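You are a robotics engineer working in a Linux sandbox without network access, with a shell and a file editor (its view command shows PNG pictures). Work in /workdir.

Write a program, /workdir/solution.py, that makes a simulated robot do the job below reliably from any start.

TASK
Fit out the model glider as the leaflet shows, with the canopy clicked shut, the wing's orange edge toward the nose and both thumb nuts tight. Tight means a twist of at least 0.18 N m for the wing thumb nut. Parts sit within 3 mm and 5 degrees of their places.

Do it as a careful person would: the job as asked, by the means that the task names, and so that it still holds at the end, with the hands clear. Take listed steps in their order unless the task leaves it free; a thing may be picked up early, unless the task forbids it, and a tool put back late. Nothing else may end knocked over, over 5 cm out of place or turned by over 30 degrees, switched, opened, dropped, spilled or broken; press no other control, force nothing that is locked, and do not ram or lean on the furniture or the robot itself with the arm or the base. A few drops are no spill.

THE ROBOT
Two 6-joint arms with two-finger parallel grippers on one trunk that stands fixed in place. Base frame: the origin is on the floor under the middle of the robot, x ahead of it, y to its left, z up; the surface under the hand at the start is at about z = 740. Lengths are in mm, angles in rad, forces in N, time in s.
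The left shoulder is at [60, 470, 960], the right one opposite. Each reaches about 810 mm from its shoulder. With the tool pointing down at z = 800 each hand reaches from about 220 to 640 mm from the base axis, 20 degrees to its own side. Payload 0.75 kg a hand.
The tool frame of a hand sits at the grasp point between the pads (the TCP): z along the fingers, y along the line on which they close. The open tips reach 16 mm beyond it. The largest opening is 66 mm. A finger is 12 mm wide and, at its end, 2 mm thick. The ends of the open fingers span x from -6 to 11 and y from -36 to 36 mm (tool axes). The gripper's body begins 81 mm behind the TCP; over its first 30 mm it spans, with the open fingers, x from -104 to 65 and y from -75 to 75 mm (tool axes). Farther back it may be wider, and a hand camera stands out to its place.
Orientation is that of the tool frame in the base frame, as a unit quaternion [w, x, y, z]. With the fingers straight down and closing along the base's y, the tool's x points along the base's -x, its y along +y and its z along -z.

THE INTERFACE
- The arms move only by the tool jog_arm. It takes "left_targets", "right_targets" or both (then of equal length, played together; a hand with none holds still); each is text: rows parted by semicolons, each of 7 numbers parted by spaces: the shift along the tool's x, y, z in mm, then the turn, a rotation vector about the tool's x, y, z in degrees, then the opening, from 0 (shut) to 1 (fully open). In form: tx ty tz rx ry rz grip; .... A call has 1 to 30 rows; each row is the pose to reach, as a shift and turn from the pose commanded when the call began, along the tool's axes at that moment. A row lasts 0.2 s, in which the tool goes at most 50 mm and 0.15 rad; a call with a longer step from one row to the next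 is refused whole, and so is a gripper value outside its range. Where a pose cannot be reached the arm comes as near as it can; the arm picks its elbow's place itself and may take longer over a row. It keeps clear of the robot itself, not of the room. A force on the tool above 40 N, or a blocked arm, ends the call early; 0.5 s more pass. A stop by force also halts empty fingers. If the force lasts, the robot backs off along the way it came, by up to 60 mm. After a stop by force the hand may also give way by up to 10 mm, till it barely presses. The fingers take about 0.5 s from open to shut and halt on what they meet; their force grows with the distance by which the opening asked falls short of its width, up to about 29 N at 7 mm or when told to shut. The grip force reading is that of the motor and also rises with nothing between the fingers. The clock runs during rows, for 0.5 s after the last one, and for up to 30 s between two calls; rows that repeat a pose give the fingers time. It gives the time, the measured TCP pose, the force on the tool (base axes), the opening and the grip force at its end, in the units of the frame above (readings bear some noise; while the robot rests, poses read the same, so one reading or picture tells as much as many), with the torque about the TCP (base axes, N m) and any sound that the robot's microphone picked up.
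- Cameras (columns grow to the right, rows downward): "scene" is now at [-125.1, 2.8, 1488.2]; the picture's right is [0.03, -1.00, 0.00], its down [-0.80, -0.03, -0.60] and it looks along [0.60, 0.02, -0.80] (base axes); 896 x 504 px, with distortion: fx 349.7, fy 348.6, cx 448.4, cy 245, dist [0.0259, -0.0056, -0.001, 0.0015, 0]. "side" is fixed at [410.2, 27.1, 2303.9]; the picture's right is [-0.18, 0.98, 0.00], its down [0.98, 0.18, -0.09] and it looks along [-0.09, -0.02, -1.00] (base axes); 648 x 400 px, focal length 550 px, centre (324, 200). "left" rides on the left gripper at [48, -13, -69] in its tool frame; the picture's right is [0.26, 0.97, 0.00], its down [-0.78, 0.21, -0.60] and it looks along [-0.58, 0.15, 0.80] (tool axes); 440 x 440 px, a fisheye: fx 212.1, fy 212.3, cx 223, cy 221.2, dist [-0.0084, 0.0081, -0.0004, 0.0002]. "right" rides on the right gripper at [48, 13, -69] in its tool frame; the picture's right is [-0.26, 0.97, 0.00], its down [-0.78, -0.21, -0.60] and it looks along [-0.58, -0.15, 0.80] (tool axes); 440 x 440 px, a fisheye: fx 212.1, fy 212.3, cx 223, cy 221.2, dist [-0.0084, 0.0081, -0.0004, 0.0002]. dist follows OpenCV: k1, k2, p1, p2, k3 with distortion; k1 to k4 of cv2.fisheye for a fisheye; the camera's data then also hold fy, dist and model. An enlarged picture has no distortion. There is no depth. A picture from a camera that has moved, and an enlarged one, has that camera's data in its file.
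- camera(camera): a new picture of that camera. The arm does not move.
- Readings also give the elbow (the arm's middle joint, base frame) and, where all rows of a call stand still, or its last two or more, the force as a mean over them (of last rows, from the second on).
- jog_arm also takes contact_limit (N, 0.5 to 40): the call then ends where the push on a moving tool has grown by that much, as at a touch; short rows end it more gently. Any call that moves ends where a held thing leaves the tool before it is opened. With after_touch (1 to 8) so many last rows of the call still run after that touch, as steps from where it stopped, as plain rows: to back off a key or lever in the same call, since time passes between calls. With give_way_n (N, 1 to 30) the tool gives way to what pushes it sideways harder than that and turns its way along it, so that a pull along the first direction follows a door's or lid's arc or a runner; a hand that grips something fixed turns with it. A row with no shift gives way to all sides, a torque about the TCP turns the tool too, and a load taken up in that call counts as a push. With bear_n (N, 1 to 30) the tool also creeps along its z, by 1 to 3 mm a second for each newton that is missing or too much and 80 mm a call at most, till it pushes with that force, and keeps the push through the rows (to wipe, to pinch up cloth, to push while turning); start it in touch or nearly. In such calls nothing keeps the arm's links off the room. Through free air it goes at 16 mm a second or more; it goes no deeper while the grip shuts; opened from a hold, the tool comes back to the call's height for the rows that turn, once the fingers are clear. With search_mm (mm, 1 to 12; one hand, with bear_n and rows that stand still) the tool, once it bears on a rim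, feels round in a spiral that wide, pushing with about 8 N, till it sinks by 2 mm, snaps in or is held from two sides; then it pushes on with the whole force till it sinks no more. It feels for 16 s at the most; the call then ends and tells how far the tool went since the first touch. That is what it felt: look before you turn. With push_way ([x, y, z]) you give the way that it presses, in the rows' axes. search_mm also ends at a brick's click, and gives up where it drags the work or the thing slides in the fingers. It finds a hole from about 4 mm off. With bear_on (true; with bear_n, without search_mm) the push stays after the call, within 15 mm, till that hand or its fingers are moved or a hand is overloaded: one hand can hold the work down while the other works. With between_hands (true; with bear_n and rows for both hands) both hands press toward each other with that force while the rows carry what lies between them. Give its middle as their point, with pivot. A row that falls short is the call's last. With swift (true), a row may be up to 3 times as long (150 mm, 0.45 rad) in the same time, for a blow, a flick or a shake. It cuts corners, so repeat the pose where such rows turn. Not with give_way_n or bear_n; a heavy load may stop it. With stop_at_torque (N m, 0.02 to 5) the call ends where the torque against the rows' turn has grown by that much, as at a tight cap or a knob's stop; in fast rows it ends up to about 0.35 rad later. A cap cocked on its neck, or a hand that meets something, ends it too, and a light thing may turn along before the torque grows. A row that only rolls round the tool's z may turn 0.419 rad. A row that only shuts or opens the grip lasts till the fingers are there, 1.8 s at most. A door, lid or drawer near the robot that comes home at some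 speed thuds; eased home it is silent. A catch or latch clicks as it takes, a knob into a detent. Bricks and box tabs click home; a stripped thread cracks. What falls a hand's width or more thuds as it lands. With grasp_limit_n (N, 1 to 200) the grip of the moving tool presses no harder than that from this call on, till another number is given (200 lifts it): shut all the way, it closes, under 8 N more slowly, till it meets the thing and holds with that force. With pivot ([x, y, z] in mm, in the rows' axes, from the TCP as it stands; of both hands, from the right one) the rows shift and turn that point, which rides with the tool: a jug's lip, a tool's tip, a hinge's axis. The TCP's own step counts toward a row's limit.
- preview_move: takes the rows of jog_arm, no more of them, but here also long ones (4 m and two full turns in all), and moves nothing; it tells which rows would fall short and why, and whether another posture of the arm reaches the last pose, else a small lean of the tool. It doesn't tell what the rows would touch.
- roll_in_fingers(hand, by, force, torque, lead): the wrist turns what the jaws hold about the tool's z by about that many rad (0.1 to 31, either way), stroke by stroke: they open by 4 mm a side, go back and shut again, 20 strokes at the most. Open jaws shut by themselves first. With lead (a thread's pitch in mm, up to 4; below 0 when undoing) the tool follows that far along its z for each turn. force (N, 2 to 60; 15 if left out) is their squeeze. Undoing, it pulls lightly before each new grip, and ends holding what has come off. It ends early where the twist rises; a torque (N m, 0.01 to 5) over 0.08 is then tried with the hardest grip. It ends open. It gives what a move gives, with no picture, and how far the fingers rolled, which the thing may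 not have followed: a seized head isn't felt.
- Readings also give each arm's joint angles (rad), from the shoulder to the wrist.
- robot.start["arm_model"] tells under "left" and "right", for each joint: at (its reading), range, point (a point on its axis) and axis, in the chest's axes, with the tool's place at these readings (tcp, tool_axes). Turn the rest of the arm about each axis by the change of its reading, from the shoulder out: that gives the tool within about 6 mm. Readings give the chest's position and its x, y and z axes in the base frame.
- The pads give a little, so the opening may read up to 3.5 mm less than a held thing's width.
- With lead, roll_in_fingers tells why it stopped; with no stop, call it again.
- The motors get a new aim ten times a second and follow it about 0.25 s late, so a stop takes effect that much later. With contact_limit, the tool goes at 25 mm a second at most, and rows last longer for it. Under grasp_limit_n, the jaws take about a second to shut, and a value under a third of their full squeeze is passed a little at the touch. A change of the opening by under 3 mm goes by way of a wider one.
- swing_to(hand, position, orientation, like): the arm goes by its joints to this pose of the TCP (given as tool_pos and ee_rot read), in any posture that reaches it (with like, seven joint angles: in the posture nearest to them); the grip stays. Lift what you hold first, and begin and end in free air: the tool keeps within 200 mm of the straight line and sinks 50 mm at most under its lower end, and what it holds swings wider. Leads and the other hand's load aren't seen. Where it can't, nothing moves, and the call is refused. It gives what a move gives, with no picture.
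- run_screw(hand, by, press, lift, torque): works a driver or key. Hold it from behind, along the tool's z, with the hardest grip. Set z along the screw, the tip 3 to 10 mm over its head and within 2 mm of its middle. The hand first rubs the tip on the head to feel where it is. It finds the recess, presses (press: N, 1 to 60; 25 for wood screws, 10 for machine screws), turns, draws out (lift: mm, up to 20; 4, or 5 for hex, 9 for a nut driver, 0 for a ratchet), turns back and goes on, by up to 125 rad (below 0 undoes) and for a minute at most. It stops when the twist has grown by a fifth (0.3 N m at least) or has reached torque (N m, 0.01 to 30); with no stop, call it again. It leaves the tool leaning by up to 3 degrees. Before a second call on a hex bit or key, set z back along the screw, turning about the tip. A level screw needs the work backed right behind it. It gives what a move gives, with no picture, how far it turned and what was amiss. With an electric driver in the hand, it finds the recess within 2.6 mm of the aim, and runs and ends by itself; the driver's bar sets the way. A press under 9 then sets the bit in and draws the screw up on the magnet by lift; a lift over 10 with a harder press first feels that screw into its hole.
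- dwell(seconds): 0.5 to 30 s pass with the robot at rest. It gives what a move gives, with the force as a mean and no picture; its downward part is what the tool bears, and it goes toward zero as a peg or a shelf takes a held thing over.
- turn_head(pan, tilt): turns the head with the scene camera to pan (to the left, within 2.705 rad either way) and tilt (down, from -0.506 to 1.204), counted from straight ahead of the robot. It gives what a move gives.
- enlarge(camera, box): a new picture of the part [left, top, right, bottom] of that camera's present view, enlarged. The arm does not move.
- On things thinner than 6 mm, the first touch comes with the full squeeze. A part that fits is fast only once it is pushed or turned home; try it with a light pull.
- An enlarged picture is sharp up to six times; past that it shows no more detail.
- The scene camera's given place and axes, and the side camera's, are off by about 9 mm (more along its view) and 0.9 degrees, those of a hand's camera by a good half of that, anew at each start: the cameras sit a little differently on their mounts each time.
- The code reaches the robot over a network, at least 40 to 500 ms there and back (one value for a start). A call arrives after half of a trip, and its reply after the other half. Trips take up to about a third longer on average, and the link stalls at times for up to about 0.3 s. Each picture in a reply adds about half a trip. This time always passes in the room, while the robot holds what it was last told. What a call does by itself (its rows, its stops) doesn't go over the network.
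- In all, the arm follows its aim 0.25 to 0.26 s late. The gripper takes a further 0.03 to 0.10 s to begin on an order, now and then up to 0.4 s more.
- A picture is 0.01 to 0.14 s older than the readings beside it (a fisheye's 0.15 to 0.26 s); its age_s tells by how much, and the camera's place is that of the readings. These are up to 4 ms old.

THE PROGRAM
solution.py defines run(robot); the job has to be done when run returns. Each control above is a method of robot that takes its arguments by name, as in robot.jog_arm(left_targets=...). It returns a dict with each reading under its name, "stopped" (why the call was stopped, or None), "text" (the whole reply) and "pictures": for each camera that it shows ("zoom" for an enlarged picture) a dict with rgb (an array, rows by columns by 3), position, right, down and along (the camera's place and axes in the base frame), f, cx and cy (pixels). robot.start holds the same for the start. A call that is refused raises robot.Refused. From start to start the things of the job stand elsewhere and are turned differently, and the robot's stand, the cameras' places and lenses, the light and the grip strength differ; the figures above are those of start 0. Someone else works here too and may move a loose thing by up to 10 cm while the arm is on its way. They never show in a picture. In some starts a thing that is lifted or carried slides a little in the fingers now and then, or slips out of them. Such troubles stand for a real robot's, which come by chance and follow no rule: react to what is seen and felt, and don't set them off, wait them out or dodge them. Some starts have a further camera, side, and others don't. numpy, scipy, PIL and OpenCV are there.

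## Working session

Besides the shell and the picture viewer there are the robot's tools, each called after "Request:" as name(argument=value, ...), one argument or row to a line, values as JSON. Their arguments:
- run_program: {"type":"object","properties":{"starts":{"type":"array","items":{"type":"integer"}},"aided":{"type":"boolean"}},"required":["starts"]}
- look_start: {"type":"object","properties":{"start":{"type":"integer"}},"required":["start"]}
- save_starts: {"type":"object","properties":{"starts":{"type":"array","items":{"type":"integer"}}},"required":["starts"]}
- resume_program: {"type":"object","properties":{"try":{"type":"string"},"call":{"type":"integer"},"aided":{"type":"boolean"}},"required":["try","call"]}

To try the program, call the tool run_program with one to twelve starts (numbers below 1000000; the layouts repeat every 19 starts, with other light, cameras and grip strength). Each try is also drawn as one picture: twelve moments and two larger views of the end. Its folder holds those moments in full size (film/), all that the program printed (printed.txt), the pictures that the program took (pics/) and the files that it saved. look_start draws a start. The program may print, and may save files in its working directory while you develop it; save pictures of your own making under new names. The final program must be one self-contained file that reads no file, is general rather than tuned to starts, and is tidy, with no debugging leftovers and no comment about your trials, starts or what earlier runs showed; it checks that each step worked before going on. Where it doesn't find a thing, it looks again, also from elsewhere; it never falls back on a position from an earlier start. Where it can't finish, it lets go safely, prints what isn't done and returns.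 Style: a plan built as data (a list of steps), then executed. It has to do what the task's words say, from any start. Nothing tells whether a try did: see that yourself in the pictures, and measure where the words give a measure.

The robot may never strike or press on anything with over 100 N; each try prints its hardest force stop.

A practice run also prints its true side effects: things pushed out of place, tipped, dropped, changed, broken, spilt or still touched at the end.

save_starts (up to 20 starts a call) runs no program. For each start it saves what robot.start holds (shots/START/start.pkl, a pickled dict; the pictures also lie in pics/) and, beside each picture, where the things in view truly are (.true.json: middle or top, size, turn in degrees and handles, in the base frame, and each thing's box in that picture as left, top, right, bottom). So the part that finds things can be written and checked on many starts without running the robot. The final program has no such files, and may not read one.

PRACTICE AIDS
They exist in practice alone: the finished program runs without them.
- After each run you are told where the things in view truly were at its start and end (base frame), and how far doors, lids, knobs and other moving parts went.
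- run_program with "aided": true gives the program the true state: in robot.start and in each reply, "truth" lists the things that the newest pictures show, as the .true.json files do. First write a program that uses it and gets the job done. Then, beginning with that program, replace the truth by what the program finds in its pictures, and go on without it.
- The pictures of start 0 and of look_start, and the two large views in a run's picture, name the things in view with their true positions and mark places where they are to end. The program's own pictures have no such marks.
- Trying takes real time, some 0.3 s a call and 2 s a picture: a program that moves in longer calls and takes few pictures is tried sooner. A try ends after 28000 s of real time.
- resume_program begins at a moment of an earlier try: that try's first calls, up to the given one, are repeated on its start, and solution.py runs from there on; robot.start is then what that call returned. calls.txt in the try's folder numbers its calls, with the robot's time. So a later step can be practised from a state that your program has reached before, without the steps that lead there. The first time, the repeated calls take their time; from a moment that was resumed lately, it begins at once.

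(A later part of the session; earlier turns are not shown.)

Request:
run_program(
  starts=[210,211,212,213,214,215,216,217,218,219,220,221],
)

```text
start 210: the program ran to its end; ended at 1847 s after 1026 calls; force stops 0; side effects: none; picture: runs/024_start210/film.png
truly, at the start (base frame, mm): glider fuselage middle [505.0, -87.0, 801.0], turned -90.0 degrees; nose ballast middle [658.0, 332.0, 753.0], turned -57.0 degrees; model battery middle [363.0, 319.0, 764.0], turned -3.0 degrees; flight logger middle [491.0, 239.0, 764.0], turned 102.0 degrees; glider wing middle [395.0, -95.0, 766.0], turned 0.0 degrees; wingtip sensor middle [378.0, -323.0, 770.0], turned -61.0 degrees; wingtip sensor middle [597.0, -292.0, 770.0], turned -89.0 degrees; tailplane middle [535.0, -365.0, 766.0], turned -90.0 degrees; tail fin middle [570.0, -468.0, 789.0], turned -90.0 degrees; glider nose middle [585.0, 253.0, 786.0], turned 89.0 degrees; canopy middle [517.0, 369.0, 764.0], turned 77.0 degrees; wing thumb nut middle [653.0, -359.0, 747.0], turned -157.0 degrees; wing thumb nut middle [342.0, -378.0, 747.0], turned 54.0 degrees; glider kit board middle [495.0, -95.0, 771.0], turned -90.0 degrees
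truly, at the end (base frame, mm): glider fuselage middle [513.0, -98.0, 801.0], turned -91.0 degrees; nose ballast middle [516.0, 27.0, 839.0], turned -107.0 degrees; model battery middle [515.0, -9.0, 839.0], turned -91.0 degrees; flight logger middle [515.0, -47.0, 839.0], turned -91.0 degrees; glider wing middle [514.0, -110.0, 831.0], turned -91.0 degrees; wingtip sensor middle [362.0, -101.0, 846.0], turned -32.0 degrees; wingtip sensor middle [666.0, -103.0, 846.0], turned -91.0 degrees; tailplane middle [510.0, -258.0, 831.0], turned -91.0 degrees; tail fin middle [510.0, -261.0, 872.0], turned -91.0 degrees; glider nose middle [517.0, 92.0, 809.0], turned 179.0 degrees; canopy middle [515.0, -11.0, 843.0], turned -91.0 degrees; wing thumb nut middle [483.0, -110.0, 843.0], turned -169.0 degrees; wing thumb nut middle [543.0, -111.0, 843.0], turned -34.0 degrees
Couldn't put the battery in its pocket: the left hand was stopped on its way (stopped in row 1 (left hand): the held thing left the tool; the commanded pose is now the measured one).
The glider is fitted out.

start 211: the program ran to its end; ended at 1756 s after 920 calls; force stops 0; side effects: none; picture: runs/024_start211/film.png
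truly, at the start (base frame, mm): glider fuselage middle [361.0, -86.0, 801.0], turned -90.0 degrees; nose ballast middle [407.0, 318.0, 764.0], turned 119.0 degrees; model battery middle [522.0, 307.0, 753.0], turned 79.0 degrees; flight logger middle [265.0, 370.0, 752.0], turned -21.0 degrees; glider wing middle [251.0, -93.0, 766.0], turned 0.0 degrees; wingtip sensor middle [519.0, -380.0, 758.0], turned -6.0 degrees; wingtip sensor middle [435.0, -569.0, 758.0], turned -26.0 degrees; tailplane middle [389.0, -364.0, 766.0], turned -90.0 degrees; tail fin middle [423.0, -467.0, 789.0], turned -90.0 degrees; glider nose middle [444.0, 254.0, 785.0], turned 88.0 degrees; canopy middle [312.0, 301.0, 768.0], turned 1.0 degrees; wing thumb nut middle [330.0, -569.0, 747.0], turned 75.0 degrees; wing thumb nut middle [242.0, -532.0, 752.0], turned -44.0 degrees; glider kit board middle [351.0, -94.0, 771.0], turned -90.0 degrees
truly, at the end (base frame, mm): glider fuselage middle [355.0, -105.0, 801.0], turned -98.0 degrees; nose ballast middle [372.0, 18.0, 839.0], turned 82.0 degrees; model battery middle [367.0, -17.0, 839.0], turned -98.0 degrees; flight logger middle [362.0, -54.0, 839.0], turned 82.0 degrees; glider wing middle [353.0, -118.0, 831.0], turned -98.0 degrees; wingtip sensor middle [504.0, -131.0, 846.0], turned -39.0 degrees; wingtip sensor middle [204.0, -88.0, 846.0], turned -38.0 degrees; tailplane middle [333.0, -264.0, 831.0], turned -98.0 degrees; tail fin middle [333.0, -267.0, 872.0], turned -98.0 degrees; glider nose middle [381.0, 83.0, 809.0], turned -8.0 degrees; canopy middle [367.0, -19.0, 843.0], turned 82.0 degrees; wing thumb nut middle [383.0, -122.0, 843.0], turned 42.0 degrees; wing thumb nut middle [323.0, -113.0, 843.0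], turned 115.0 degrees; test rod middle [520.0, -760.0, 930.0], turned 95.0 degrees; test rod middle [520.0, -820.0, 930.0], turned 96.0 degrees
The glider is fitted out.

start 212: the program ran to its end; ended at 1603 s after 913 calls; force stops 0; side effects: none; picture: runs/024_start212/film.png
truly, at the start (base frame, mm): glider fuselage middle [455.0, -87.0, 801.0], turned -90.0 degrees; nose ballast middle [447.0, 376.0, 752.0], turned 65.0 degrees; model battery middle [477.0, 289.0, 764.0], turned -156.0 degrees; flight logger middle [355.0, 150.0, 764.0], turned -90.0 degrees; glider wing middle [345.0, -95.0, 766.0], turned 0.0 degrees; wingtip sensor middle [397.0, -419.0, 770.0], turned -170.0 degrees; wingtip sensor middle [407.0, -514.0, 770.0], turned 143.0 degrees; tailplane middle [485.0, -365.0, 766.0], turned -90.0 degrees; tail fin middle [520.0, -468.0, 789.0], turned -90.0 degrees; glider nose middle [535.0, 253.0, 786.0], turned 89.0 degrees; canopy middle [354.0, 305.0, 768.0], turned -23.0 degrees; wing thumb nut middle [450.0, -591.0, 747.0], turned 40.0 degrees; wing thumb nut middle [290.0, -289.0, 747.0], turned -9.0 degrees; glider kit board middle [445.0, -95.0, 771.0], turned -90.0 degrees
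truly, at the end (base frame, mm): glider fuselage middle [455.0, -93.0, 801.0], turned -91.0 degrees; nose ballast middle [457.0, 31.0, 839.0], turned -91.0 degrees; model battery middle [456.0, -5.0, 839.0], turned -91.0 degrees; flight logger middle [456.0, -43.0, 839.0], turned 89.0 degrees; glider wing middle [455.0, -106.0, 831.0], turned -91.0 degrees; wingtip sensor middle [607.0, -99.0, 846.0], turned 89.0 degrees; wingtip sensor middle [303.0, -95.0, 846.0], turned 149.0 degrees; tailplane middle [453.0, -253.0, 831.0], turned -91.0 degrees; tail fin middle [453.0, -256.0, 872.0], turned -91.0 degrees; glider nose middle [458.0, 97.0, 809.0], turned -1.0 degrees; canopy middle [456.0, -6.0, 843.0], turned 89.0 degrees; wing thumb nut middle [425.0, -105.0, 843.0], turned -49.0 degrees; wing thumb nut middle [485.0, -106.0, 843.0], turned -50.0 degrees; test rod middle [620.0, -760.0, 930.0], turned 95.0 degrees
The glider is fitted out.

start 213: the program ran to its end; ended at 1502 s after 865 calls; force stops 0; side effects: none; picture: runs/024_start213/film.png
truly, at the start (base frame, mm): glider fuselage middle [405.0, -37.0, 801.0], turned -90.0 degrees; nose ballast middle [293.0, 411.0, 753.0], turned -166.0 degrees; model battery middle [305.0, 275.0, 764.0], turned -90.0 degrees; flight logger middle [305.0, 200.0, 764.0], turned -90.0 degrees; glider wing middle [295.0, -45.0, 766.0], turned 0.0 degrees; wingtip sensor middle [352.0, -515.0, 758.0], turned -91.0 degrees; wingtip sensor middle [563.0, -328.0, 758.0], turned -85.0 degrees; tailplane middle [435.0, -315.0, 766.0], turned -90.0 degrees; tail fin middle [470.0, -418.0, 789.0], turned -90.0 degrees; glider nose middle [485.0, 303.0, 786.0], turned 89.0 degrees; canopy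 middle [389.0, 393.0, 767.0], turned 31.0 degrees; wing thumb nut middle [541.0, -292.0, 750.0], turned 99.0 degrees; wing thumb nut middle [358.0, -369.0, 759.0], turned -66.0 degrees; glider kit board middle [395.0, -45.0, 771.0], turned -90.0 degrees; glider leaflet middle [723.0, -54.0, 873.0], turned -91.0 degrees
truly, at the end (base frame, mm): glider fuselage middle [400.0, -50.0, 801.0], turned -94.0 degrees; nose ballast middle [409.0, 74.0, 839.0], turned 86.0 degrees; model battery middle [406.0, 38.0, 839.0], turned -94.0 degrees; flight logger middle [404.0, 0.0, 839.0], turned 86.0 degrees; glider wing middle [400.0, -64.0, 831.0], turned -94.0 degrees; wingtip sensor middle [249.0, -45.0, 846.0], turned -94.0 degrees; wingtip sensor middle [552.0, -66.0, 846.0], turned -94.0 degrees; tailplane middle [389.0, -211.0, 831.0], turned -94.0 degrees; tail fin middle [389.0, -214.0, 872.0], turned -94.0 degrees; glider nose middle [414.0, 139.0, 809.0], turned -4.0 degrees; canopy middle [406.0, 36.0, 843.0], turned 86.0 degrees; wing thumb nut middle [369.0, -61.0, 843.0], turned 76.0 degrees; wing thumb nut middle [429.0, -65.0, 843.0], turned -157.0 degrees; test rod middle [570.0, -710.0, 930.0], turned 95.0 degrees; test rod middle [570.0, -770.0, 930.0], turned 96.0 degrees; test rod middle [570.0, -830.0, 930.0], turned 87.0 degrees
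The glider is fitted out.

start 214: the program ran to its end; ended at 1796 s after 967 calls; force stops 0; side effects: none; picture: runs/024_start214/film.png
truly, at the start (base frame, mm): glider fuselage middle [505.0, -37.0, 801.0], turned -90.0 degrees; nose ballast middle [473.0, 383.0, 764.0], turned 12.0 degrees; model battery middle [594.0, 400.0, 759.0], turned 130.0 degrees; flight logger middle [412.0, 309.0, 764.0], turned -112.0 degrees; glider wing middle [395.0, -45.0, 766.0], turned 0.0 degrees; wingtip sensor middle [363.0, -288.0, 770.0], turned 145.0 degrees; wingtip sensor middle [657.0, -373.0, 758.0], turned 156.0 degrees; tailplane middle [535.0, -315.0, 766.0], turned -90.0 degrees; tail fin middle [570.0, -418.0, 789.0], turned -90.0 degrees; glider nose middle [585.0, 303.0, 785.0], turned 88.0 degrees; canopy middle [490.0, 275.0, 768.0], turned -90.0 degrees; wing thumb nut middle [437.0, -503.0, 747.0], turned -138.0 degrees; wing thumb nut middle [622.0, -190.0, 759.0], turned -106.0 degrees; glider kit board middle [495.0, -45.0, 771.0], turned -90.0 degrees
truly, at the end (base frame, mm): glider fuselage middle [508.0, -59.0, 801.0], turned -91.0 degrees; nose ballast middle [510.0, 65.0, 839.0], turned 89.0 degrees; model battery middle [509.0, 29.0, 839.0], turned 89.0 degrees; flight logger middle [508.0, -9.0, 839.0], turned 89.0 degrees; glider wing middle [508.0, -72.0, 831.0], turned -91.0 degrees; wingtip sensor middle [356.0, -60.0, 846.0], turned 149.0 degrees; wingtip sensor middle [660.0, -66.0, 846.0], turned 149.0 degrees; tailplane middle [504.0, -220.0, 831.0], turned -91.0 degrees; tail fin middle [504.0, -223.0, 872.0], turned -91.0 degrees; glider nose middle [511.0, 130.0, 809.0], turned 179.0 degrees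; canopy middle [509.0, 27.0, 843.0], turned -91.0 degrees; wing thumb nut middle [477.0, -72.0, 843.0], turned -170.0 degrees; wing thumb nut middle [537.0, -73.0, 843.0], turned -118.0 degrees; test rod middle [670.0, -710.0, 930.0], turned 95.0 degrees
The glider is fitted out.

start 215: the program ran to its end; ended at 1843 s after 945 calls; force stops 0; side effects: none; picture: runs/024_start215/film.png
truly, at the start (base frame, mm): glider fuselage middle [405.0, -37.0, 801.0], turned -90.0 degrees; nose ballast middle [425.0, 374.0, 764.0], turned -47.0 degrees; model battery middle [239.0, 304.0, 758.0], turned 27.0 degrees; flight logger middle [296.0, 417.0, 753.0], turned 171.0 degrees; glider wing middle [295.0, -45.0, 766.0], turned 0.0 degrees; wingtip sensor middle [469.0, -261.0, 770.0], turned 168.0 degrees; wingtip sensor middle [491.0, -498.0, 758.0], turned -151.0 degrees; tailplane middle [435.0, -315.0, 766.0], turned -90.0 degrees; tail fin middle [470.0, -418.0, 789.0], turned -90.0 degrees; glider nose middle [485.0, 303.0, 785.0], turned 88.0 degrees; canopy middle [353.0, 410.0, 765.0], turned -77.0 degrees; wing thumb nut middle [314.0, -523.0, 747.0], turned -30.0 degrees; wing thumb nut middle [572.0, -362.0, 747.0], turned -119.0 degrees; glider kit board middle [395.0, -45.0, 771.0], turned -90.0 degrees; glider leaflet middle [723.0, -45.0, 873.0], turned -84.0 degrees
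truly, at the end (base frame, mm): glider fuselage middle [400.0, -46.0, 801.0], turned -97.0 degrees; nose ballast middle [416.0, 78.0, 839.0], turned -97.0 degrees; model battery middle [412.0, 42.0, 839.0], turned 82.0 degrees; flight logger middle [407.0, 4.0, 839.0], turned 83.0 degrees; glider wing middle [398.0, -59.0, 831.0], turned -98.0 degrees; wingtip sensor middle [249.0, -31.0, 846.0], turned 143.0 degrees; wingtip sensor middle [550.0, -71.0, 846.0], turned 22.0 degrees; tailplane middle [379.0, -206.0, 831.0], turned -97.0 degrees; tail fin middle [379.0, -209.0, 872.0], turned -98.0 degrees; glider nose middle [424.0, 142.0, 809.0], turned 172.0 degrees; canopy middle [411.0, 40.0, 843.0], turned -98.0 degrees; wing thumb nut middle [428.0, -63.0, 843.0], turned -161.0 degrees; wing thumb nut middle [368.0, -55.0, 843.0], turned -24.0 degrees; test rod middle [570.0, -710.0, 930.0], turned 95.0 degrees; test rod middle [570.0, -770.0, 930.0], turned 96.0 degrees; test rod middle [570.0, -830.0, 930.0], turned 87.0 degrees
The glider is fitted out.

start 216: the program ran to its end; ended at 1460 s after 952 calls; force stops 0; side effects: none; picture: runs/024_start216/film.png
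truly, at the start (base frame, mm): glider fuselage middle [405.0, -87.0, 801.0], turned -90.0 degrees; nose ballast middle [420.0, 330.0, 764.0], turned -144.0 degrees; model battery middle [286.0, 365.0, 753.0], turned -19.0 degrees; flight logger middle [478.0, 306.0, 764.0], turned 83.0 degrees; glider wing middle [295.0, -95.0, 766.0], turned 0.0 degrees; wingtip sensor middle [552.0, -417.0, 758.0], turned -43.0 degrees; wingtip sensor middle [463.0, -300.0, 770.0], turned -19.0 degrees; tailplane middle [435.0, -365.0, 766.0], turned -90.0 degrees; tail fin middle [470.0, -468.0, 789.0], turned -90.0 degrees; glider nose middle [485.0, 253.0, 785.0], turned 88.0 degrees; canopy middle [350.0, 331.0, 768.0], turned -81.0 degrees; wing thumb nut middle [507.0, -548.0, 747.0], turned -88.0 degrees; wing thumb nut middle [425.0, -496.0, 759.0], turned 113.0 degrees; glider kit board middle [395.0, -95.0, 771.0], turned -90.0 degrees; glider leaflet middle [713.0, -45.0, 873.0], turned -89.0 degrees
truly, at the end (base frame, mm): glider fuselage middle [396.0, -105.0, 801.0], turned -96.0 degrees; nose ballast middle [409.0, 18.0, 839.0], turned -96.0 degrees; model battery middle [406.0, -17.0, 839.0], turned 84.0 degrees; flight logger middle [401.0, -55.0, 839.0], turned 84.0 degrees; glider wing middle [394.0, -118.0, 831.0], turned -96.0 degrees; wingtip sensor middle [547.0, -126.0, 846.0], turned -36.0 degrees; wingtip sensor middle [244.0, -95.0, 846.0], turned -36.0 degrees; tailplane middle [378.0, -265.0, 831.0], turned -96.0 degrees; tail fin middle [378.0, -268.0, 872.0], turned -96.0 degrees; glider nose middle [416.0, 83.0, 809.0], turned -6.0 degrees; canopy middle [405.0, -19.0, 843.0], turned 84.0 degrees; wing thumb nut middle [424.0, -121.0,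 843.0], turned -129.0 degrees; wing thumb nut middle [364.0, -115.0, 843.0], turned 72.0 degrees; test rod middle [570.0, -760.0, 930.0], turned 95.0 degrees; test rod middle [570.0, -820.0, 930.0], turned 96.0 degrees
The glider is fitted out.

start 217: the program ran to its end; ended at 1955 s after 1090 calls; force stops 1, the hardest at 40 N; side effects: none; picture: runs/024_start217/film.png
truly, at the start (base frame, mm): glider fuselage middle [405.0, 13.0, 801.0], turned -90.0 degrees; nose ballast middle [264.0, 341.0, 764.0], turned 175.0 degrees; model battery middle [262.0, 422.0, 764.0], turned 100.0 degrees; flight logger middle [365.0, 359.0, 764.0], turned -100.0 degrees; glider wing middle [295.0, 5.0, 766.0], turned 0.0 degrees; wingtip sensor middle [319.0, -444.0, 758.0], turned -121.0 degrees; wingtip sensor middle [433.0, -391.0, 770.0], turned 149.0 degrees; tailplane middle [435.0, -265.0, 766.0], turned -90.0 degrees; tail fin middle [470.0, -368.0, 789.0], turned -90.0 degrees; glider nose middle [485.0, 353.0, 786.0], turned 89.0 degrees; canopy middle [391.0, 477.0, 756.0], turned -14.0 degrees; wing thumb nut middle [296.0, -281.0, 759.0], turned 169.0 degrees; wing thumb nut middle [405.0, -486.0, 747.0], turned 118.0 degrees; glider kit board middle [395.0, 5.0, 771.0], turned -90.0 degrees; glider leaflet middle [727.0, 50.0, 873.0], turned -94.0 degrees
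truly, at the end (base frame, mm): glider fuselage middle [398.0, 10.0, 801.0], turned -92.0 degrees; nose ballast middle [402.0, 134.0, 839.0], turned 88.0 degrees; model battery middle [400.0, 98.0, 839.0], turned 88.0 degrees; flight logger middle [400.0, 60.0, 839.0], turned -92.0 degrees; glider wing middle [397.0, -3.0, 831.0], turned -92.0 degrees; wingtip sensor middle [246.0, 10.0, 846.0], turned -152.0 degrees; wingtip sensor middle [550.0, -1.0, 846.0], turned 28.0 degrees; tailplane middle [392.0, -151.0, 831.0], turned -92.0 degrees; tail fin middle [392.0, -154.0, 872.0], turned -92.0 degrees; glider nose middle [404.0, 199.0, 809.0], turned 178.0 degrees; canopy middle [401.0, 96.0, 843.0], turned -92.0 degrees; wing thumb nut middle [367.0, -2.0, 843.0], turned 52.0 degrees; wing thumb nut middle [427.0, -4.0, 843.0], turned 142.0 degrees; test rod middle [570.0, -660.0, 930.0], turned 95.0 degrees; test rod middle [570.0, -720.0, 930.0], turned 96.0 degrees; test rod middle [570.0, -780.0, 930.0], turned 87.0 degrees
Couldn't put the near thumb nut on: no hand can bring the nut to its place.
Couldn't put the near thumb nut on: the right hand was stopped on its way (stopped in row 24 (right hand): the force on the tool passed its limit at 40 N (the readings are from after the stop); the commanded pose is now the measured one).
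Couldn't put the near thumb nut on: the nut won't go into its place.
The glider is fitted out.

start 218: the program ran to its end; ended at 1976 s after 1103 calls; force stops 0; side effects: none; picture: runs/024_start218/film.png
truly, at the start (base frame, mm): glider fuselage middle [505.0, 63.0, 801.0], turned -90.0 degrees; nose ballast middle [414.0, 514.0, 752.0], turned 165.0 degrees; model battery middle [467.0, 408.0, 764.0], turned 61.0 degrees; flight logger middle [371.0, 390.0, 764.0], turned 107.0 degrees; glider wing middle [395.0, 55.0, 766.0], turned 0.0 degrees; wingtip sensor middle [418.0, -219.0, 770.0], turned 58.0 degrees; wingtip sensor middle [388.0, -173.0, 770.0], turned 120.0 degrees; tailplane middle [535.0, -215.0, 766.0], turned -90.0 degrees; tail fin middle [570.0, -318.0, 789.0], turned -90.0 degrees; glider nose middle [585.0, 403.0, 786.0], turned 89.0 degrees; canopy middle [506.0, 518.0, 764.0], turned -130.0 degrees; wing thumb nut middle [527.0, -357.0, 759.0], turned -164.0 degrees; wing thumb nut middle [359.0, -418.0, 747.0], turned -114.0 degrees; glider kit board middle [495.0, 55.0, 771.0], turned -90.0 degrees
truly, at the end (base frame, mm): glider fuselage middle [501.0, 68.0, 801.0], turned -91.0 degrees; nose ballast middle [504.0, 192.0, 839.0], turned 89.0 degrees; model battery middle [503.0, 156.0, 839.0], turned 88.0 degrees; flight logger middle [503.0, 118.0, 839.0], turned -91.0 degrees; glider wing middle [500.0, 54.0, 831.0], turned -91.0 degrees; wingtip sensor middle [652.0, 60.0, 846.0], turned 29.0 degrees; wingtip sensor middle [349.0, 63.0, 846.0], turned 150.0 degrees; tailplane middle [498.0, -93.0, 831.0], turned -91.0 degrees; tail fin middle [498.0, -96.0, 872.0], turned -91.0 degrees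; glider nose middle [505.0, 257.0, 809.0], turned -1.0 degrees; canopy middle [503.0, 154.0, 843.0], turned 89.0 degrees; wing thumb nut middle [471.0, 55.0, 843.0], turned -58.0 degrees; wing thumb nut middle [531.0, 54.0, 843.0], turned -42.0 degrees; test rod middle [670.0, -610.0, 930.0], turned 95.0 degrees; test rod middle [670.0, -670.0, 930.0], turned 96.0 degrees; test rod middle [670.0, -730.0, 930.0], turned 87.0 degrees
The glider is fitted out.

start 219: the program ran to its end; ended at 2058 s after 1021 calls; force stops 1, the hardest at 43 N; side effects: none; picture: runs/024_start219/film.png
truly, at the start (base frame, mm): glider fuselage middle [391.0, 63.0, 801.0], turned -90.0 degrees; nose ballast middle [385.0, 462.0, 764.0], turned -7.0 degrees; model battery middle [284.0, 468.0, 764.0], turned -45.0 degrees; flight logger middle [416.0, 288.0, 764.0], turned -158.0 degrees; glider wing middle [281.0, 54.0, 766.0], turned 0.0 degrees; wingtip sensor middle [403.0, -413.0, 758.0], turned 97.0 degrees; wingtip sensor middle [471.0, -408.0, 758.0], turned -79.0 degrees; tailplane middle [423.0, -215.0, 766.0], turned -90.0 degrees; tail fin middle [459.0, -318.0, 789.0], turned -90.0 degrees; glider nose middle [468.0, 404.0, 785.0], turned 89.0 degrees; canopy middle [373.0, 375.0, 768.0], turned -90.0 degrees; wing thumb nut middle [325.0, -409.0, 747.0], turned -32.0 degrees; wing thumb nut middle [582.0, -258.0, 747.0], turned -37.0 degrees; glider kit board middle [381.0, 55.0, 771.0], turned -90.0 degrees
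truly, at the end (base frame, mm): glider fuselage middle [391.0, 66.0, 801.0], turned -91.0 degrees; nose ballast middle [394.0, 190.0, 839.0], turned -91.0 degrees; model battery middle [393.0, 154.0, 839.0], turned -91.0 degrees; flight logger middle [392.0, 116.0, 839.0], turned -91.0 degrees; glider wing middle [391.0, 54.0, 831.0], turned -91.0 degrees; wingtip sensor middle [239.0, 65.0, 846.0], turned 89.0 degrees; wingtip sensor middle [543.0, 59.0, 846.0], turned 89.0 degrees; tailplane middle [389.0, -95.0, 831.0], turned -91.0 degrees; tail fin middle [389.0, -98.0, 872.0], turned -91.0 degrees; glider nose middle [394.0, 256.0, 809.0], turned -1.0 degrees; canopy middle [393.0, 153.0, 843.0], turned -91.0 degrees; wing thumb nut middle [361.0, 54.0, 843.0], turned -66.0 degrees; wing thumb nut middle [421.0, 53.0, 843.0], turned -67.0 degrees; test rod middle [570.0, -610.0, 930.0], turned 95.0 degrees; test rod middle [570.0, -670.0, 930.0], turned 96.0 degrees; test rod middle [570.0, -730.0, 930.0], turned 87.0 degrees
Couldn't click the canopy shut: the canopy isn't in its place.
The glider is fitted out.

start 220: the program ran to its end; ended at 1602 s after 1003 calls; force stops 0; side effects: none; picture: runs/024_start220/film.png
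truly, at the start (base frame, mm): glider fuselage middle [405.0, -87.0, 801.0], turned -90.0 degrees; nose ballast middle [382.0, 381.0, 752.0], turned -98.0 degrees; model battery middle [413.0, 247.0, 764.0], turned -122.0 degrees; flight logger middle [333.0, 362.0, 752.0], turned 160.0 degrees; glider wing middle [295.0, -95.0, 766.0], turned 0.0 degrees; wingtip sensor middle [334.0, -573.0, 748.0], turned 7.0 degrees; wingtip sensor middle [509.0, -438.0, 770.0], turned 178.0 degrees; tailplane middle [435.0, -365.0, 766.0], turned -90.0 degrees; tail fin middle [470.0, -468.0, 789.0], turned -90.0 degrees; glider nose middle [485.0, 253.0, 786.0], turned 88.0 degrees; canopy middle [293.0, 295.0, 768.0], turned -174.0 degrees; wing thumb nut middle [486.0, -242.0, 759.0], turned 167.0 degrees; wing thumb nut middle [411.0, -542.0, 747.0], turned 74.0 degrees; glider kit board middle [395.0, -95.0, 771.0], turned -90.0 degrees; glider leaflet middle [704.0, -86.0, 873.0], turned -90.0 degrees
truly, at the end (base frame, mm): glider fuselage middle [401.0, -99.0, 801.0], turned -94.0 degrees; nose ballast middle [410.0, 25.0, 839.0], turned -94.0 degrees; model battery middle [408.0, -12.0, 839.0], turned -94.0 degrees; flight logger middle [405.0, -50.0, 839.0], turned -94.0 degrees; glider wing middle [400.0, -112.0, 831.0], turned -95.0 degrees; wingtip sensor middle [249.0, -92.0, 846.0], turned -95.0 degrees; wingtip sensor middle [553.0, -116.0, 846.0], turned 84.0 degrees; tailplane middle [388.0, -260.0, 831.0], turned -95.0 degrees; tail fin middle [388.0, -263.0, 872.0], turned -95.0 degrees; glider nose middle [415.0, 90.0, 809.0], turned 175.0 degrees; canopy middle [407.0, -13.0, 843.0], turned -94.0 degrees; wing thumb nut middle [430.0, -115.0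, 843.0], turned 126.0 degrees; wing thumb nut middle [370.0, -110.0, 843.0], turned 48.0 degrees; test rod middle [570.0, -760.0, 930.0], turned 95.0 degrees; test rod middle [570.0, -820.0, 930.0], turned 96.0 degrees
Couldn't put the near wingtip sensor in: no hand can reach the place to press on.
The glider is fitted out.

start 221: the program ran to its end; ended at 654 s after 463 calls; force stops 0; side effects: none; picture: runs/024_start221/film.png
truly, at the start (base frame, mm): glider fuselage middle [355.0, -87.0, 801.0], turned -90.0 degrees; nose ballast middle [328.0, 377.0, 752.0], turned 135.0 degrees; model battery middle [193.0, 249.0, 758.0], turned 4.0 degrees; flight logger middle [255.0, 150.0, 764.0], turned -90.0 degrees; glider wing middle [245.0, -95.0, 766.0], turned 0.0 degrees; wingtip sensor middle [401.0, -301.0, 770.0], turned 159.0 degrees; wingtip sensor middle [437.0, -265.0, 770.0], turned -64.0 degrees; tailplane middle [385.0, -365.0, 766.0], turned -90.0 degrees; tail fin middle [420.0, -468.0, 789.0], turned -90.0 degrees; glider nose middle [435.0, 253.0, 786.0], turned 88.0 degrees; canopy middle [340.0, 225.0, 768.0], turned -90.0 degrees; wing thumb nut middle [244.0, -555.0, 747.0], turned -134.0 degrees; wing thumb nut middle [291.0, -557.0, 747.0], turned 101.0 degrees; glider kit board middle [345.0, -95.0, 771.0], turned -90.0 degrees; glider leaflet middle [681.0, -96.0, 873.0], turned -96.0 degrees; folded blue t-shirt middle [742.0, -449.0, 779.0], turned 91.0 degrees
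truly, at the end (base frame, mm): glider fuselage middle [358.0, -89.0, 801.0], turned -90.0 degrees; nose ballast middle [358.0, 35.0, 839.0], turned 90.0 degrees; model battery middle [358.0, -1.0, 839.0], turned 90.0 degrees; flight logger middle [358.0, -39.0, 839.0], turned 90.0 degrees; glider wing middle [246.0, -96.0, 766.0], turned 0.0 degrees; wingtip sensor middle [402.0, -302.0, 770.0], turned 159.0 degrees; wingtip sensor middle [356.0, -496.0, 770.0], turned -67.0 degrees; tailplane middle [358.0, -250.0, 831.0], turned -90.0 degrees; tail fin middle [358.0, -253.0, 872.0], turned -90.0 degrees; glider nose middle [358.0, 101.0, 809.0], turned 0.0 degrees; canopy middle [358.0, -3.0, 843.0], turned -90.0 degrees; wing thumb nut middle [244.0, -555.0, 747.0], turned -134.0 degrees; wing thumb nut middle [291.0, -557.0, 747.0], turned 101.0 degrees; test rod middle [520.0, -760.0, 930.0], turned 95.0 degrees; test rod middle [520.0, -820.0, 930.0], turned 96.0 degrees
Couldn't put the wing on its studs: no hand can bring the wing to its place.
Couldn't put the wing on its studs: no hand can bring the wing to its place.
Couldn't put the wing on its studs: no hand can bring the wing to its place.
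Couldn't put the wing on its studs: no hand can bring the wing to its place.
Not done: put the wing on its studs; bring the far wing within reach; put the far thumb nut on; tighten the far thumb nut; put the near thumb nut on; tighten the near thumb nut; bring the wingtips within reach; put the far wingtip sensor in; put the near wingtip sensor in; see that the far sensor is still in; put the glider back where it stood; see that canopy, fin and nose are still home; see that the canopy has stayed shut.
```

View /workdir/runs/024_start221/film.png

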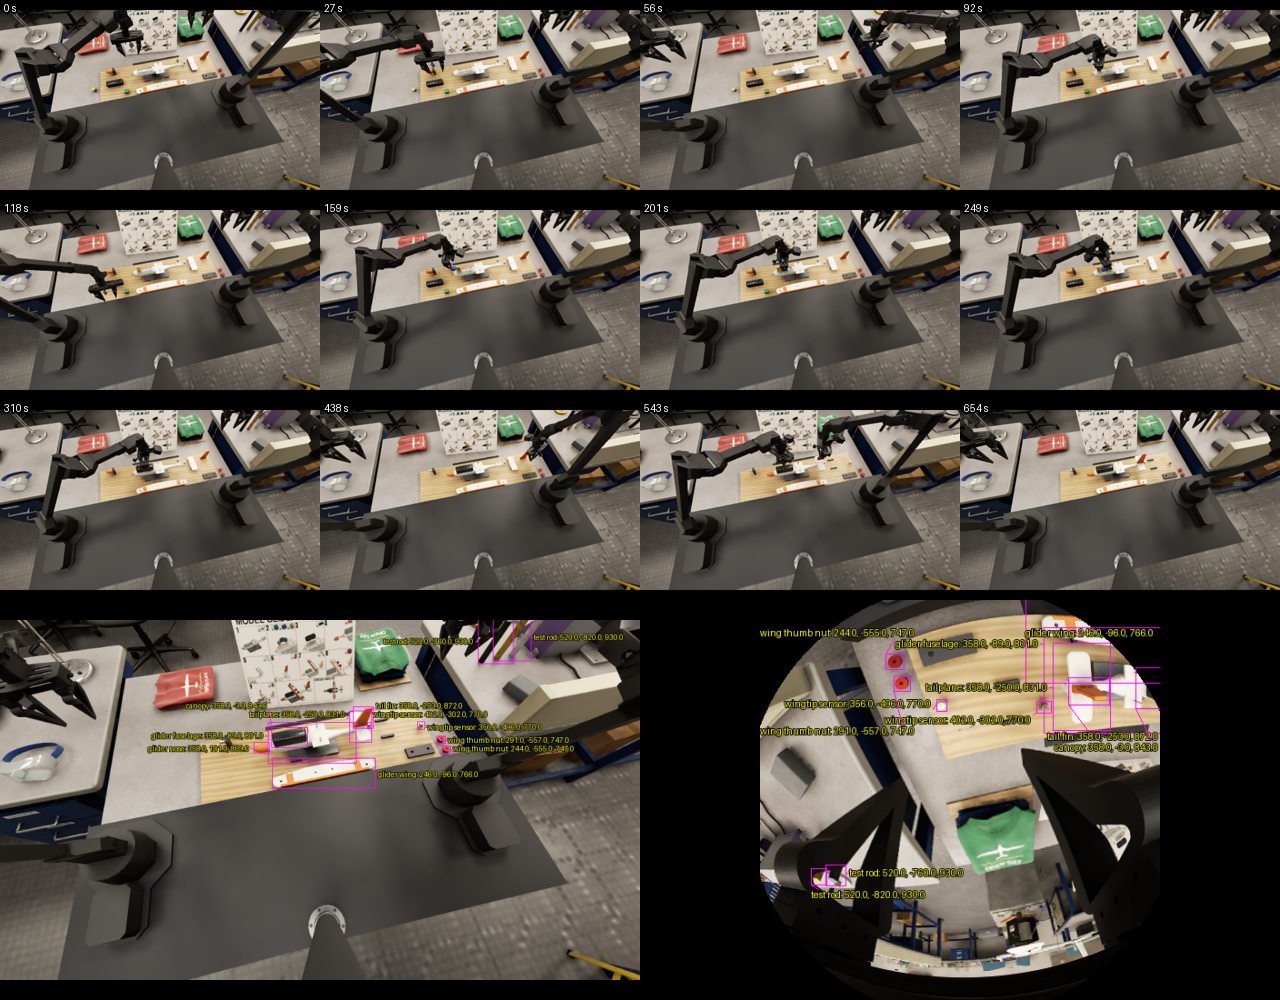

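```bash
cd /workdir && cat src/h_routes.py && ls runs/024_start221 && tail -30 runs/024_start221/calls.txt | cut -c1-200
```

```text
# ---------------------------------------------------------------- choosing grasps and paths

PARK = np.array([0.0, -0.25, 1.85, 0.0, 1.5, 0.0])
HOVER = 40.0
MARGINAL = 8
LAST_RESORT = 40
ATTITUDES = np.array([turn(Z, yaw) @ turn(Y, np.pi + lean)
                      for yaw in np.arange(0, 360, 15) * DEG for lean in np.arange(-45, 46, 7.5) * DEG])

SIGHT_LINE = np.linspace((22, 0, -62), (44, 0, -124), 6)

Route = namedtuple("Route", "cost hand grasp pick staging")


def overdraft(shortfall, allowed):
    """What it costs to fall short of a safety margin: much for a little, and infinite beyond what is allowed."""
    return np.where(shortfall < 0, 0, np.where(shortfall < allowed, MARGINAL * (1 + shortfall / allowed), np.inf))


def tightness(clearance):
    """What it costs a hand to have so little room."""
    return np.clip(1 - clearance / 6, 0, None) + overdraft(0.5 - clearance, 3)


def strain(hand, poses):
    """What it costs to work at each hand pose; infinite where the hand can't get there from above."""
    joints = hand.calibration.joints(poses)
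    room = np.minimum(joint_room(joints), joint_room(hand.calibration.joints(raised(poses, HOVER))) + 0.06)
    tilt = np.arccos(np.clip(-poses[:, 2, 2], -1, 1))
    camera_height = poses[:, 2, :3] @ unit(hand.calibration.mount[:3, 3])
    cost = ((tilt / (50 * DEG)) ** 2 + 1.5 * np.clip((1.1 - joints[:, 2]) / 0.6, 0, None) ** 2
            + np.clip(1 - room / 0.25, 0, None) ** 2 + 2 * np.clip(0.7 - camera_height, 0, None) + 8 * poses[:, 2, 1] ** 2)
    return cost + overdraft(0.02 - room, 0.07)


def working_cost(hand, poses, gaps, relief, lean=27 * DEG):
    """As strain, but also counting how near the hand comes to other things."""
    cost = np.full(len(poses), np.inf)
    open_ones = np.flatnonzero((poses[:, 2, 2] < -0.3) & (np.abs(poses[:, 2, 1]) < np.sin(lean)))
    cost[open_ones] = strain(hand, poses[open_ones])
    open_ones = np.flatnonzero(np.isfinite(cost))
    for batch in np.array_split(open_ones, len(open_ones) // 2000 + 1):
        hidden = relief.above(poses[batch], SIGHT_LINE, 2) < 0
        cost[batch] += tightness(relief.clearance(poses[batch], gaps)) + hidden
    return cost


def grasp_costs(hand, kind, poses, relief, spare, lean=27 * DEG):
    """Costs of holding a part at each pose, by grasp and symmetry, and the hand's poses for them."""
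    hands = poses[:, None, None] @ (kind.symmetries @ np.array([g.hand for g in kind.grasps])[:, None])
    widths = np.array([g.width for g in kind.grasps])
    cost = np.zeros(hands.shape[:3])
    for width in np.unique(widths):
        some = hands[:, widths == width]
        gaps = width, min(width + spare, FULL_GAP)
        cost[:, widths == width] = working_cost(hand, some.reshape(-1, 4, 4), gaps, relief, lean).reshape(some.shape[:3])
    return cost + np.array([g.cost for g in kind.grasps])[:, None] / 2, hands


def pick_cost(world, part, relief):
    return min(grasp_costs(hand, part.kind, part.T[None], relief, 10)[0].min() for hand in world.hands.values())


def free_spots(kind, relief):
    """Spots that are spread over the board and have room for a part."""
    spots = np.mgrid[-110:111:20, -400:401:20].reshape(2, -1).T.astype(float)
    ring = lathe([(0, r) for r in np.linspace(0, kind.radius + 22, 6)], sides=24)
    spots = spots[relief.above(np.array([shift(x, y, 0) for x, y in spots]), ring, 1) > -0.5]
    spots = spots[(np.abs(spots) < BOARD_HALF - min(kind.radius, 20) - 5).all(1)]
    chosen = list(spots[np.argsort(np.linalg.norm(spots - (-110, 0), axis=1))[:1]])
    while 0 < len(chosen) < 12:
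        apart = np.linalg.norm(spots[:, None] - chosen, axis=2).min(1)
        chosen.append(spots[(apart / (200 + np.linalg.norm(spots - (-110, 0), axis=1))).argmax()])
    return chosen


def staging_poses(kind, relief):
    """Poses in which a part can be set down on the board, and the cost of each."""
    options = [(kind.resting(up, yaw, x, y, 0.0), cost) for x, y in free_spots(kind, relief) for up, cost in kind.rests
               for yaw in ([0] if kind.round and abs(up[2]) == 1 else np.arange(0, 360, 22.5) * DEG)]
    return np.array([T for T, _ in options]).reshape(-1, 4, 4), np.array([cost for _, cost in options])


def poses_as_held(hand, relief):
    """Poses in which the held part is just over the board, however it lies in the fingers."""
    kind = hand.holding.kind
    return np.array([kind.resting(-hand.hold[2, :3], yaw, x, y, floor) for x, y in free_spots(kind, relief)
                     for yaw in np.arange(0, 360, 90) * DEG for floor in (0, 6)]).reshape(-1, 4, 4)


def plan_route(world, part, goals, surcharges=(0, 0)):
    """The first move of the cheapest way to one of the goals, setting the part down on the way if need be.

    The surcharges are what it costs besides to do the last move with each hand.
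    """
    relief, kind, hands = world.relief(part), part.kind, list(world.hands.values())
    picks, poses = zip(*(grasp_costs(hand, kind, part.T[None], relief, 10) for hand in hands))
    picks = np.array(picks)[:, 0]
    # A way of picking that fails again and again gives way to others.
    for T in part.tried[1:]:
        picks += 2 * np.exp(-(((np.array(poses)[:, 0] - T) / (0.5, 0.5, 0.5, 20)) ** 2).sum((-1, -2)))
    direct = np.array([grasp_costs(hand, kind, goals, relief, 6)[0].min((0, 2)) + more for hand, more in zip(hands, surcharges)])
    onward, stages = direct, None
    if (picks.min(2) + direct).min() > 5:
        stages, extra = staging_poses(kind, relief)
        there = np.array([grasp_costs(hand, kind, stages, relief, 14, 5 * DEG)[0].min(2) for hand in hands])
        for _ in range(3):
            via = there + (3 + extra + (there + onward[:, None]).min((0, 2)))[:, None]
            onward = np.minimum(direct, via.min(1, initial=np.inf))
    # As a last resort the part is moved anyhow, to where it may lie better.
    total = picks + np.minimum(onward, LAST_RESORT + direct.min())[..., None]
    h, g, s = np.unravel_index(total.argmin(), total.shape)
    if not np.isfinite(total[h, g, s]):
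        return None
    staging = None if direct[h, g] <= onward[h, g] else stages[via[h, :, g].argmin()]
    return Route(total[h, g, s], hands[h], kind.grasps[g], poses[h][0, g, s], staging)


def plan_place(hand, goals, costs, relief):
    """Of the poses that look like one of the goals, the best for the part as it is held, or None."""
    options = (goals[:, None] @ hand.holding.kind.symmetries).reshape(-1, 4, 4)
    cost = working_cost(hand, options @ inverse(hand.hold), (hand.gap, min(hand.gap + 5, FULL_GAP)), relief)
    cost += np.repeat(np.broadcast_to(costs, len(goals)), len(hand.holding.kind.symmetries))
    if not np.isfinite(cost).any():
        return None
    return options[(cost - 0.1 * np.einsum("nij,ij->n", options[:, :3, :3], hand.held_pose()[:3, :3])).argmin()]


def widest_opening(relief, T, width):
    """How far fingers at a pose may open round a thing without touching others."""
    openings = np.minimum(width + np.array([22, 16, 10]), FULL_GAP)
    return next((gap for gap in openings if relief.clearance(T[None], gap)[0] > 1), openings[-1])


def bulk(hand, poses):
    """For each pose, points on the outside of the hand and its forearm."""
    points = np.vstack([BODY_SKIN[::2], SHANK_SKIN[::4], SHANK_SKIN[::4] * (1, -1, 1)])
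    elbows = apply(hand.calibration.base(), forward(hand.side, hand.calibration.joints(poses))[1])
    forearms = np.linspace(poses[:, :3, 3] - (WRIST_TO_TCP + TIP[2, 3]) * poses[:, :3, 2], elbows, 10, axis=1)
    return np.hstack([points @ np.swapaxes(poses[:, :3, :3], 1, 2) + poses[:, None, :3, 3]]
                     + [forearms + 30 * side * axis for axis in (X, Y, Z) for side in (-1, 1)])


def crowding(hand, poses, other, others_poses):
    """What it costs a hand to be at each pose while the other one goes through its own poses."""
    apart = KDTree(bulk(other, others_poses).reshape(-1, 3)).query(bulk(hand, poses), distance_upper_bound=100)[0].min(1)
    return np.where(apart > 25, 3 * np.clip(1 - apart / 100, 0, None), np.inf)


def travel(world, hand, target, relief=None, **options):
    """Takes a hand up, across clear of everything, and down to the target."""
    relief, start, calibration = relief or world.relief(), hand.pose(), hand.calibration
    gaps = hand.gap, options.get("opening", hand.gap)
    lowest, highest = sorted((start[2, 3], target[2, 3]))
    for height in np.arange(max(lowest, 60), highest + 250, 20):
        ends = [raised(T, max(height - T[2, 3], 0)) for T in (start, target)]
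        first, last = (np.clip(calibration.joints(T), JOINT_LOW - 0.1, JOINT_HIGH + 0.05) for T in ends)
        across = np.linspace(first, last, 4 + int(np.abs(last - first).max() / 0.05))
        poses = calibration.hand(across)
        room = relief.clearance(poses, gaps).min()
        if hand.holding:
            room = min(room, relief.above(poses @ hand.hold, hand.holding.kind.skin, 2).min())
        if room > 18:
            break
    legs = [hand.line(start, poses[0]), across, hand.line(poses[-1], target)]
    moving = [leg for leg, before in zip(legs, (hand.joints, first, last)) if np.abs(leg[-1] - before).max() > 0.004]
    stopped = hand.follow(*(moving or legs[-1:]), step=32 if hand.holding else 45, **options)
    if stopped:
        raise Trouble(f"the {hand.side} hand was stopped on its way ({stopped})")


def park(world, hand):
    if np.abs(hand.joints - PARK).max() > 0.15:
        travel(world, hand, hand.calibration.hand(PARK))


def make_way_for(world, hand):
    for other in world.hands.values():
        if other is not hand:
            park(world, other)
calls.txt
film
film.png
pics
printed.txt
solution.py
434 615.8 s jog_arm
435 617.1 s jog_arm
436 617.9 s jog_arm
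437 619.4 s jog_arm
438 621.5 s jog_arm
439 622.7 s dwell
440 622.8 s camera
441 625.7 s jog_arm
442 626.8 s dwell
443 627.0 s camera
444 628.8 s jog_arm
445 629.6 s jog_arm
446 630.9 s jog_arm
447 631.7 s jog_arm
448 633.4 s jog_arm
449 635.5 s jog_arm
450 636.7 s dwell
451 636.8 s camera
452 639.6 s jog_arm
453 640.7 s dwell
454 640.9 s camera
455 642.7 s jog_arm
456 643.5 s jog_arm
457 644.8 s jog_arm
458 645.6 s jog_arm
459 647.1 s jog_arm
460 649.2 s jog_arm
461 650.3 s dwell
462 650.5 s camera
463 653.6 s jog_arm
```

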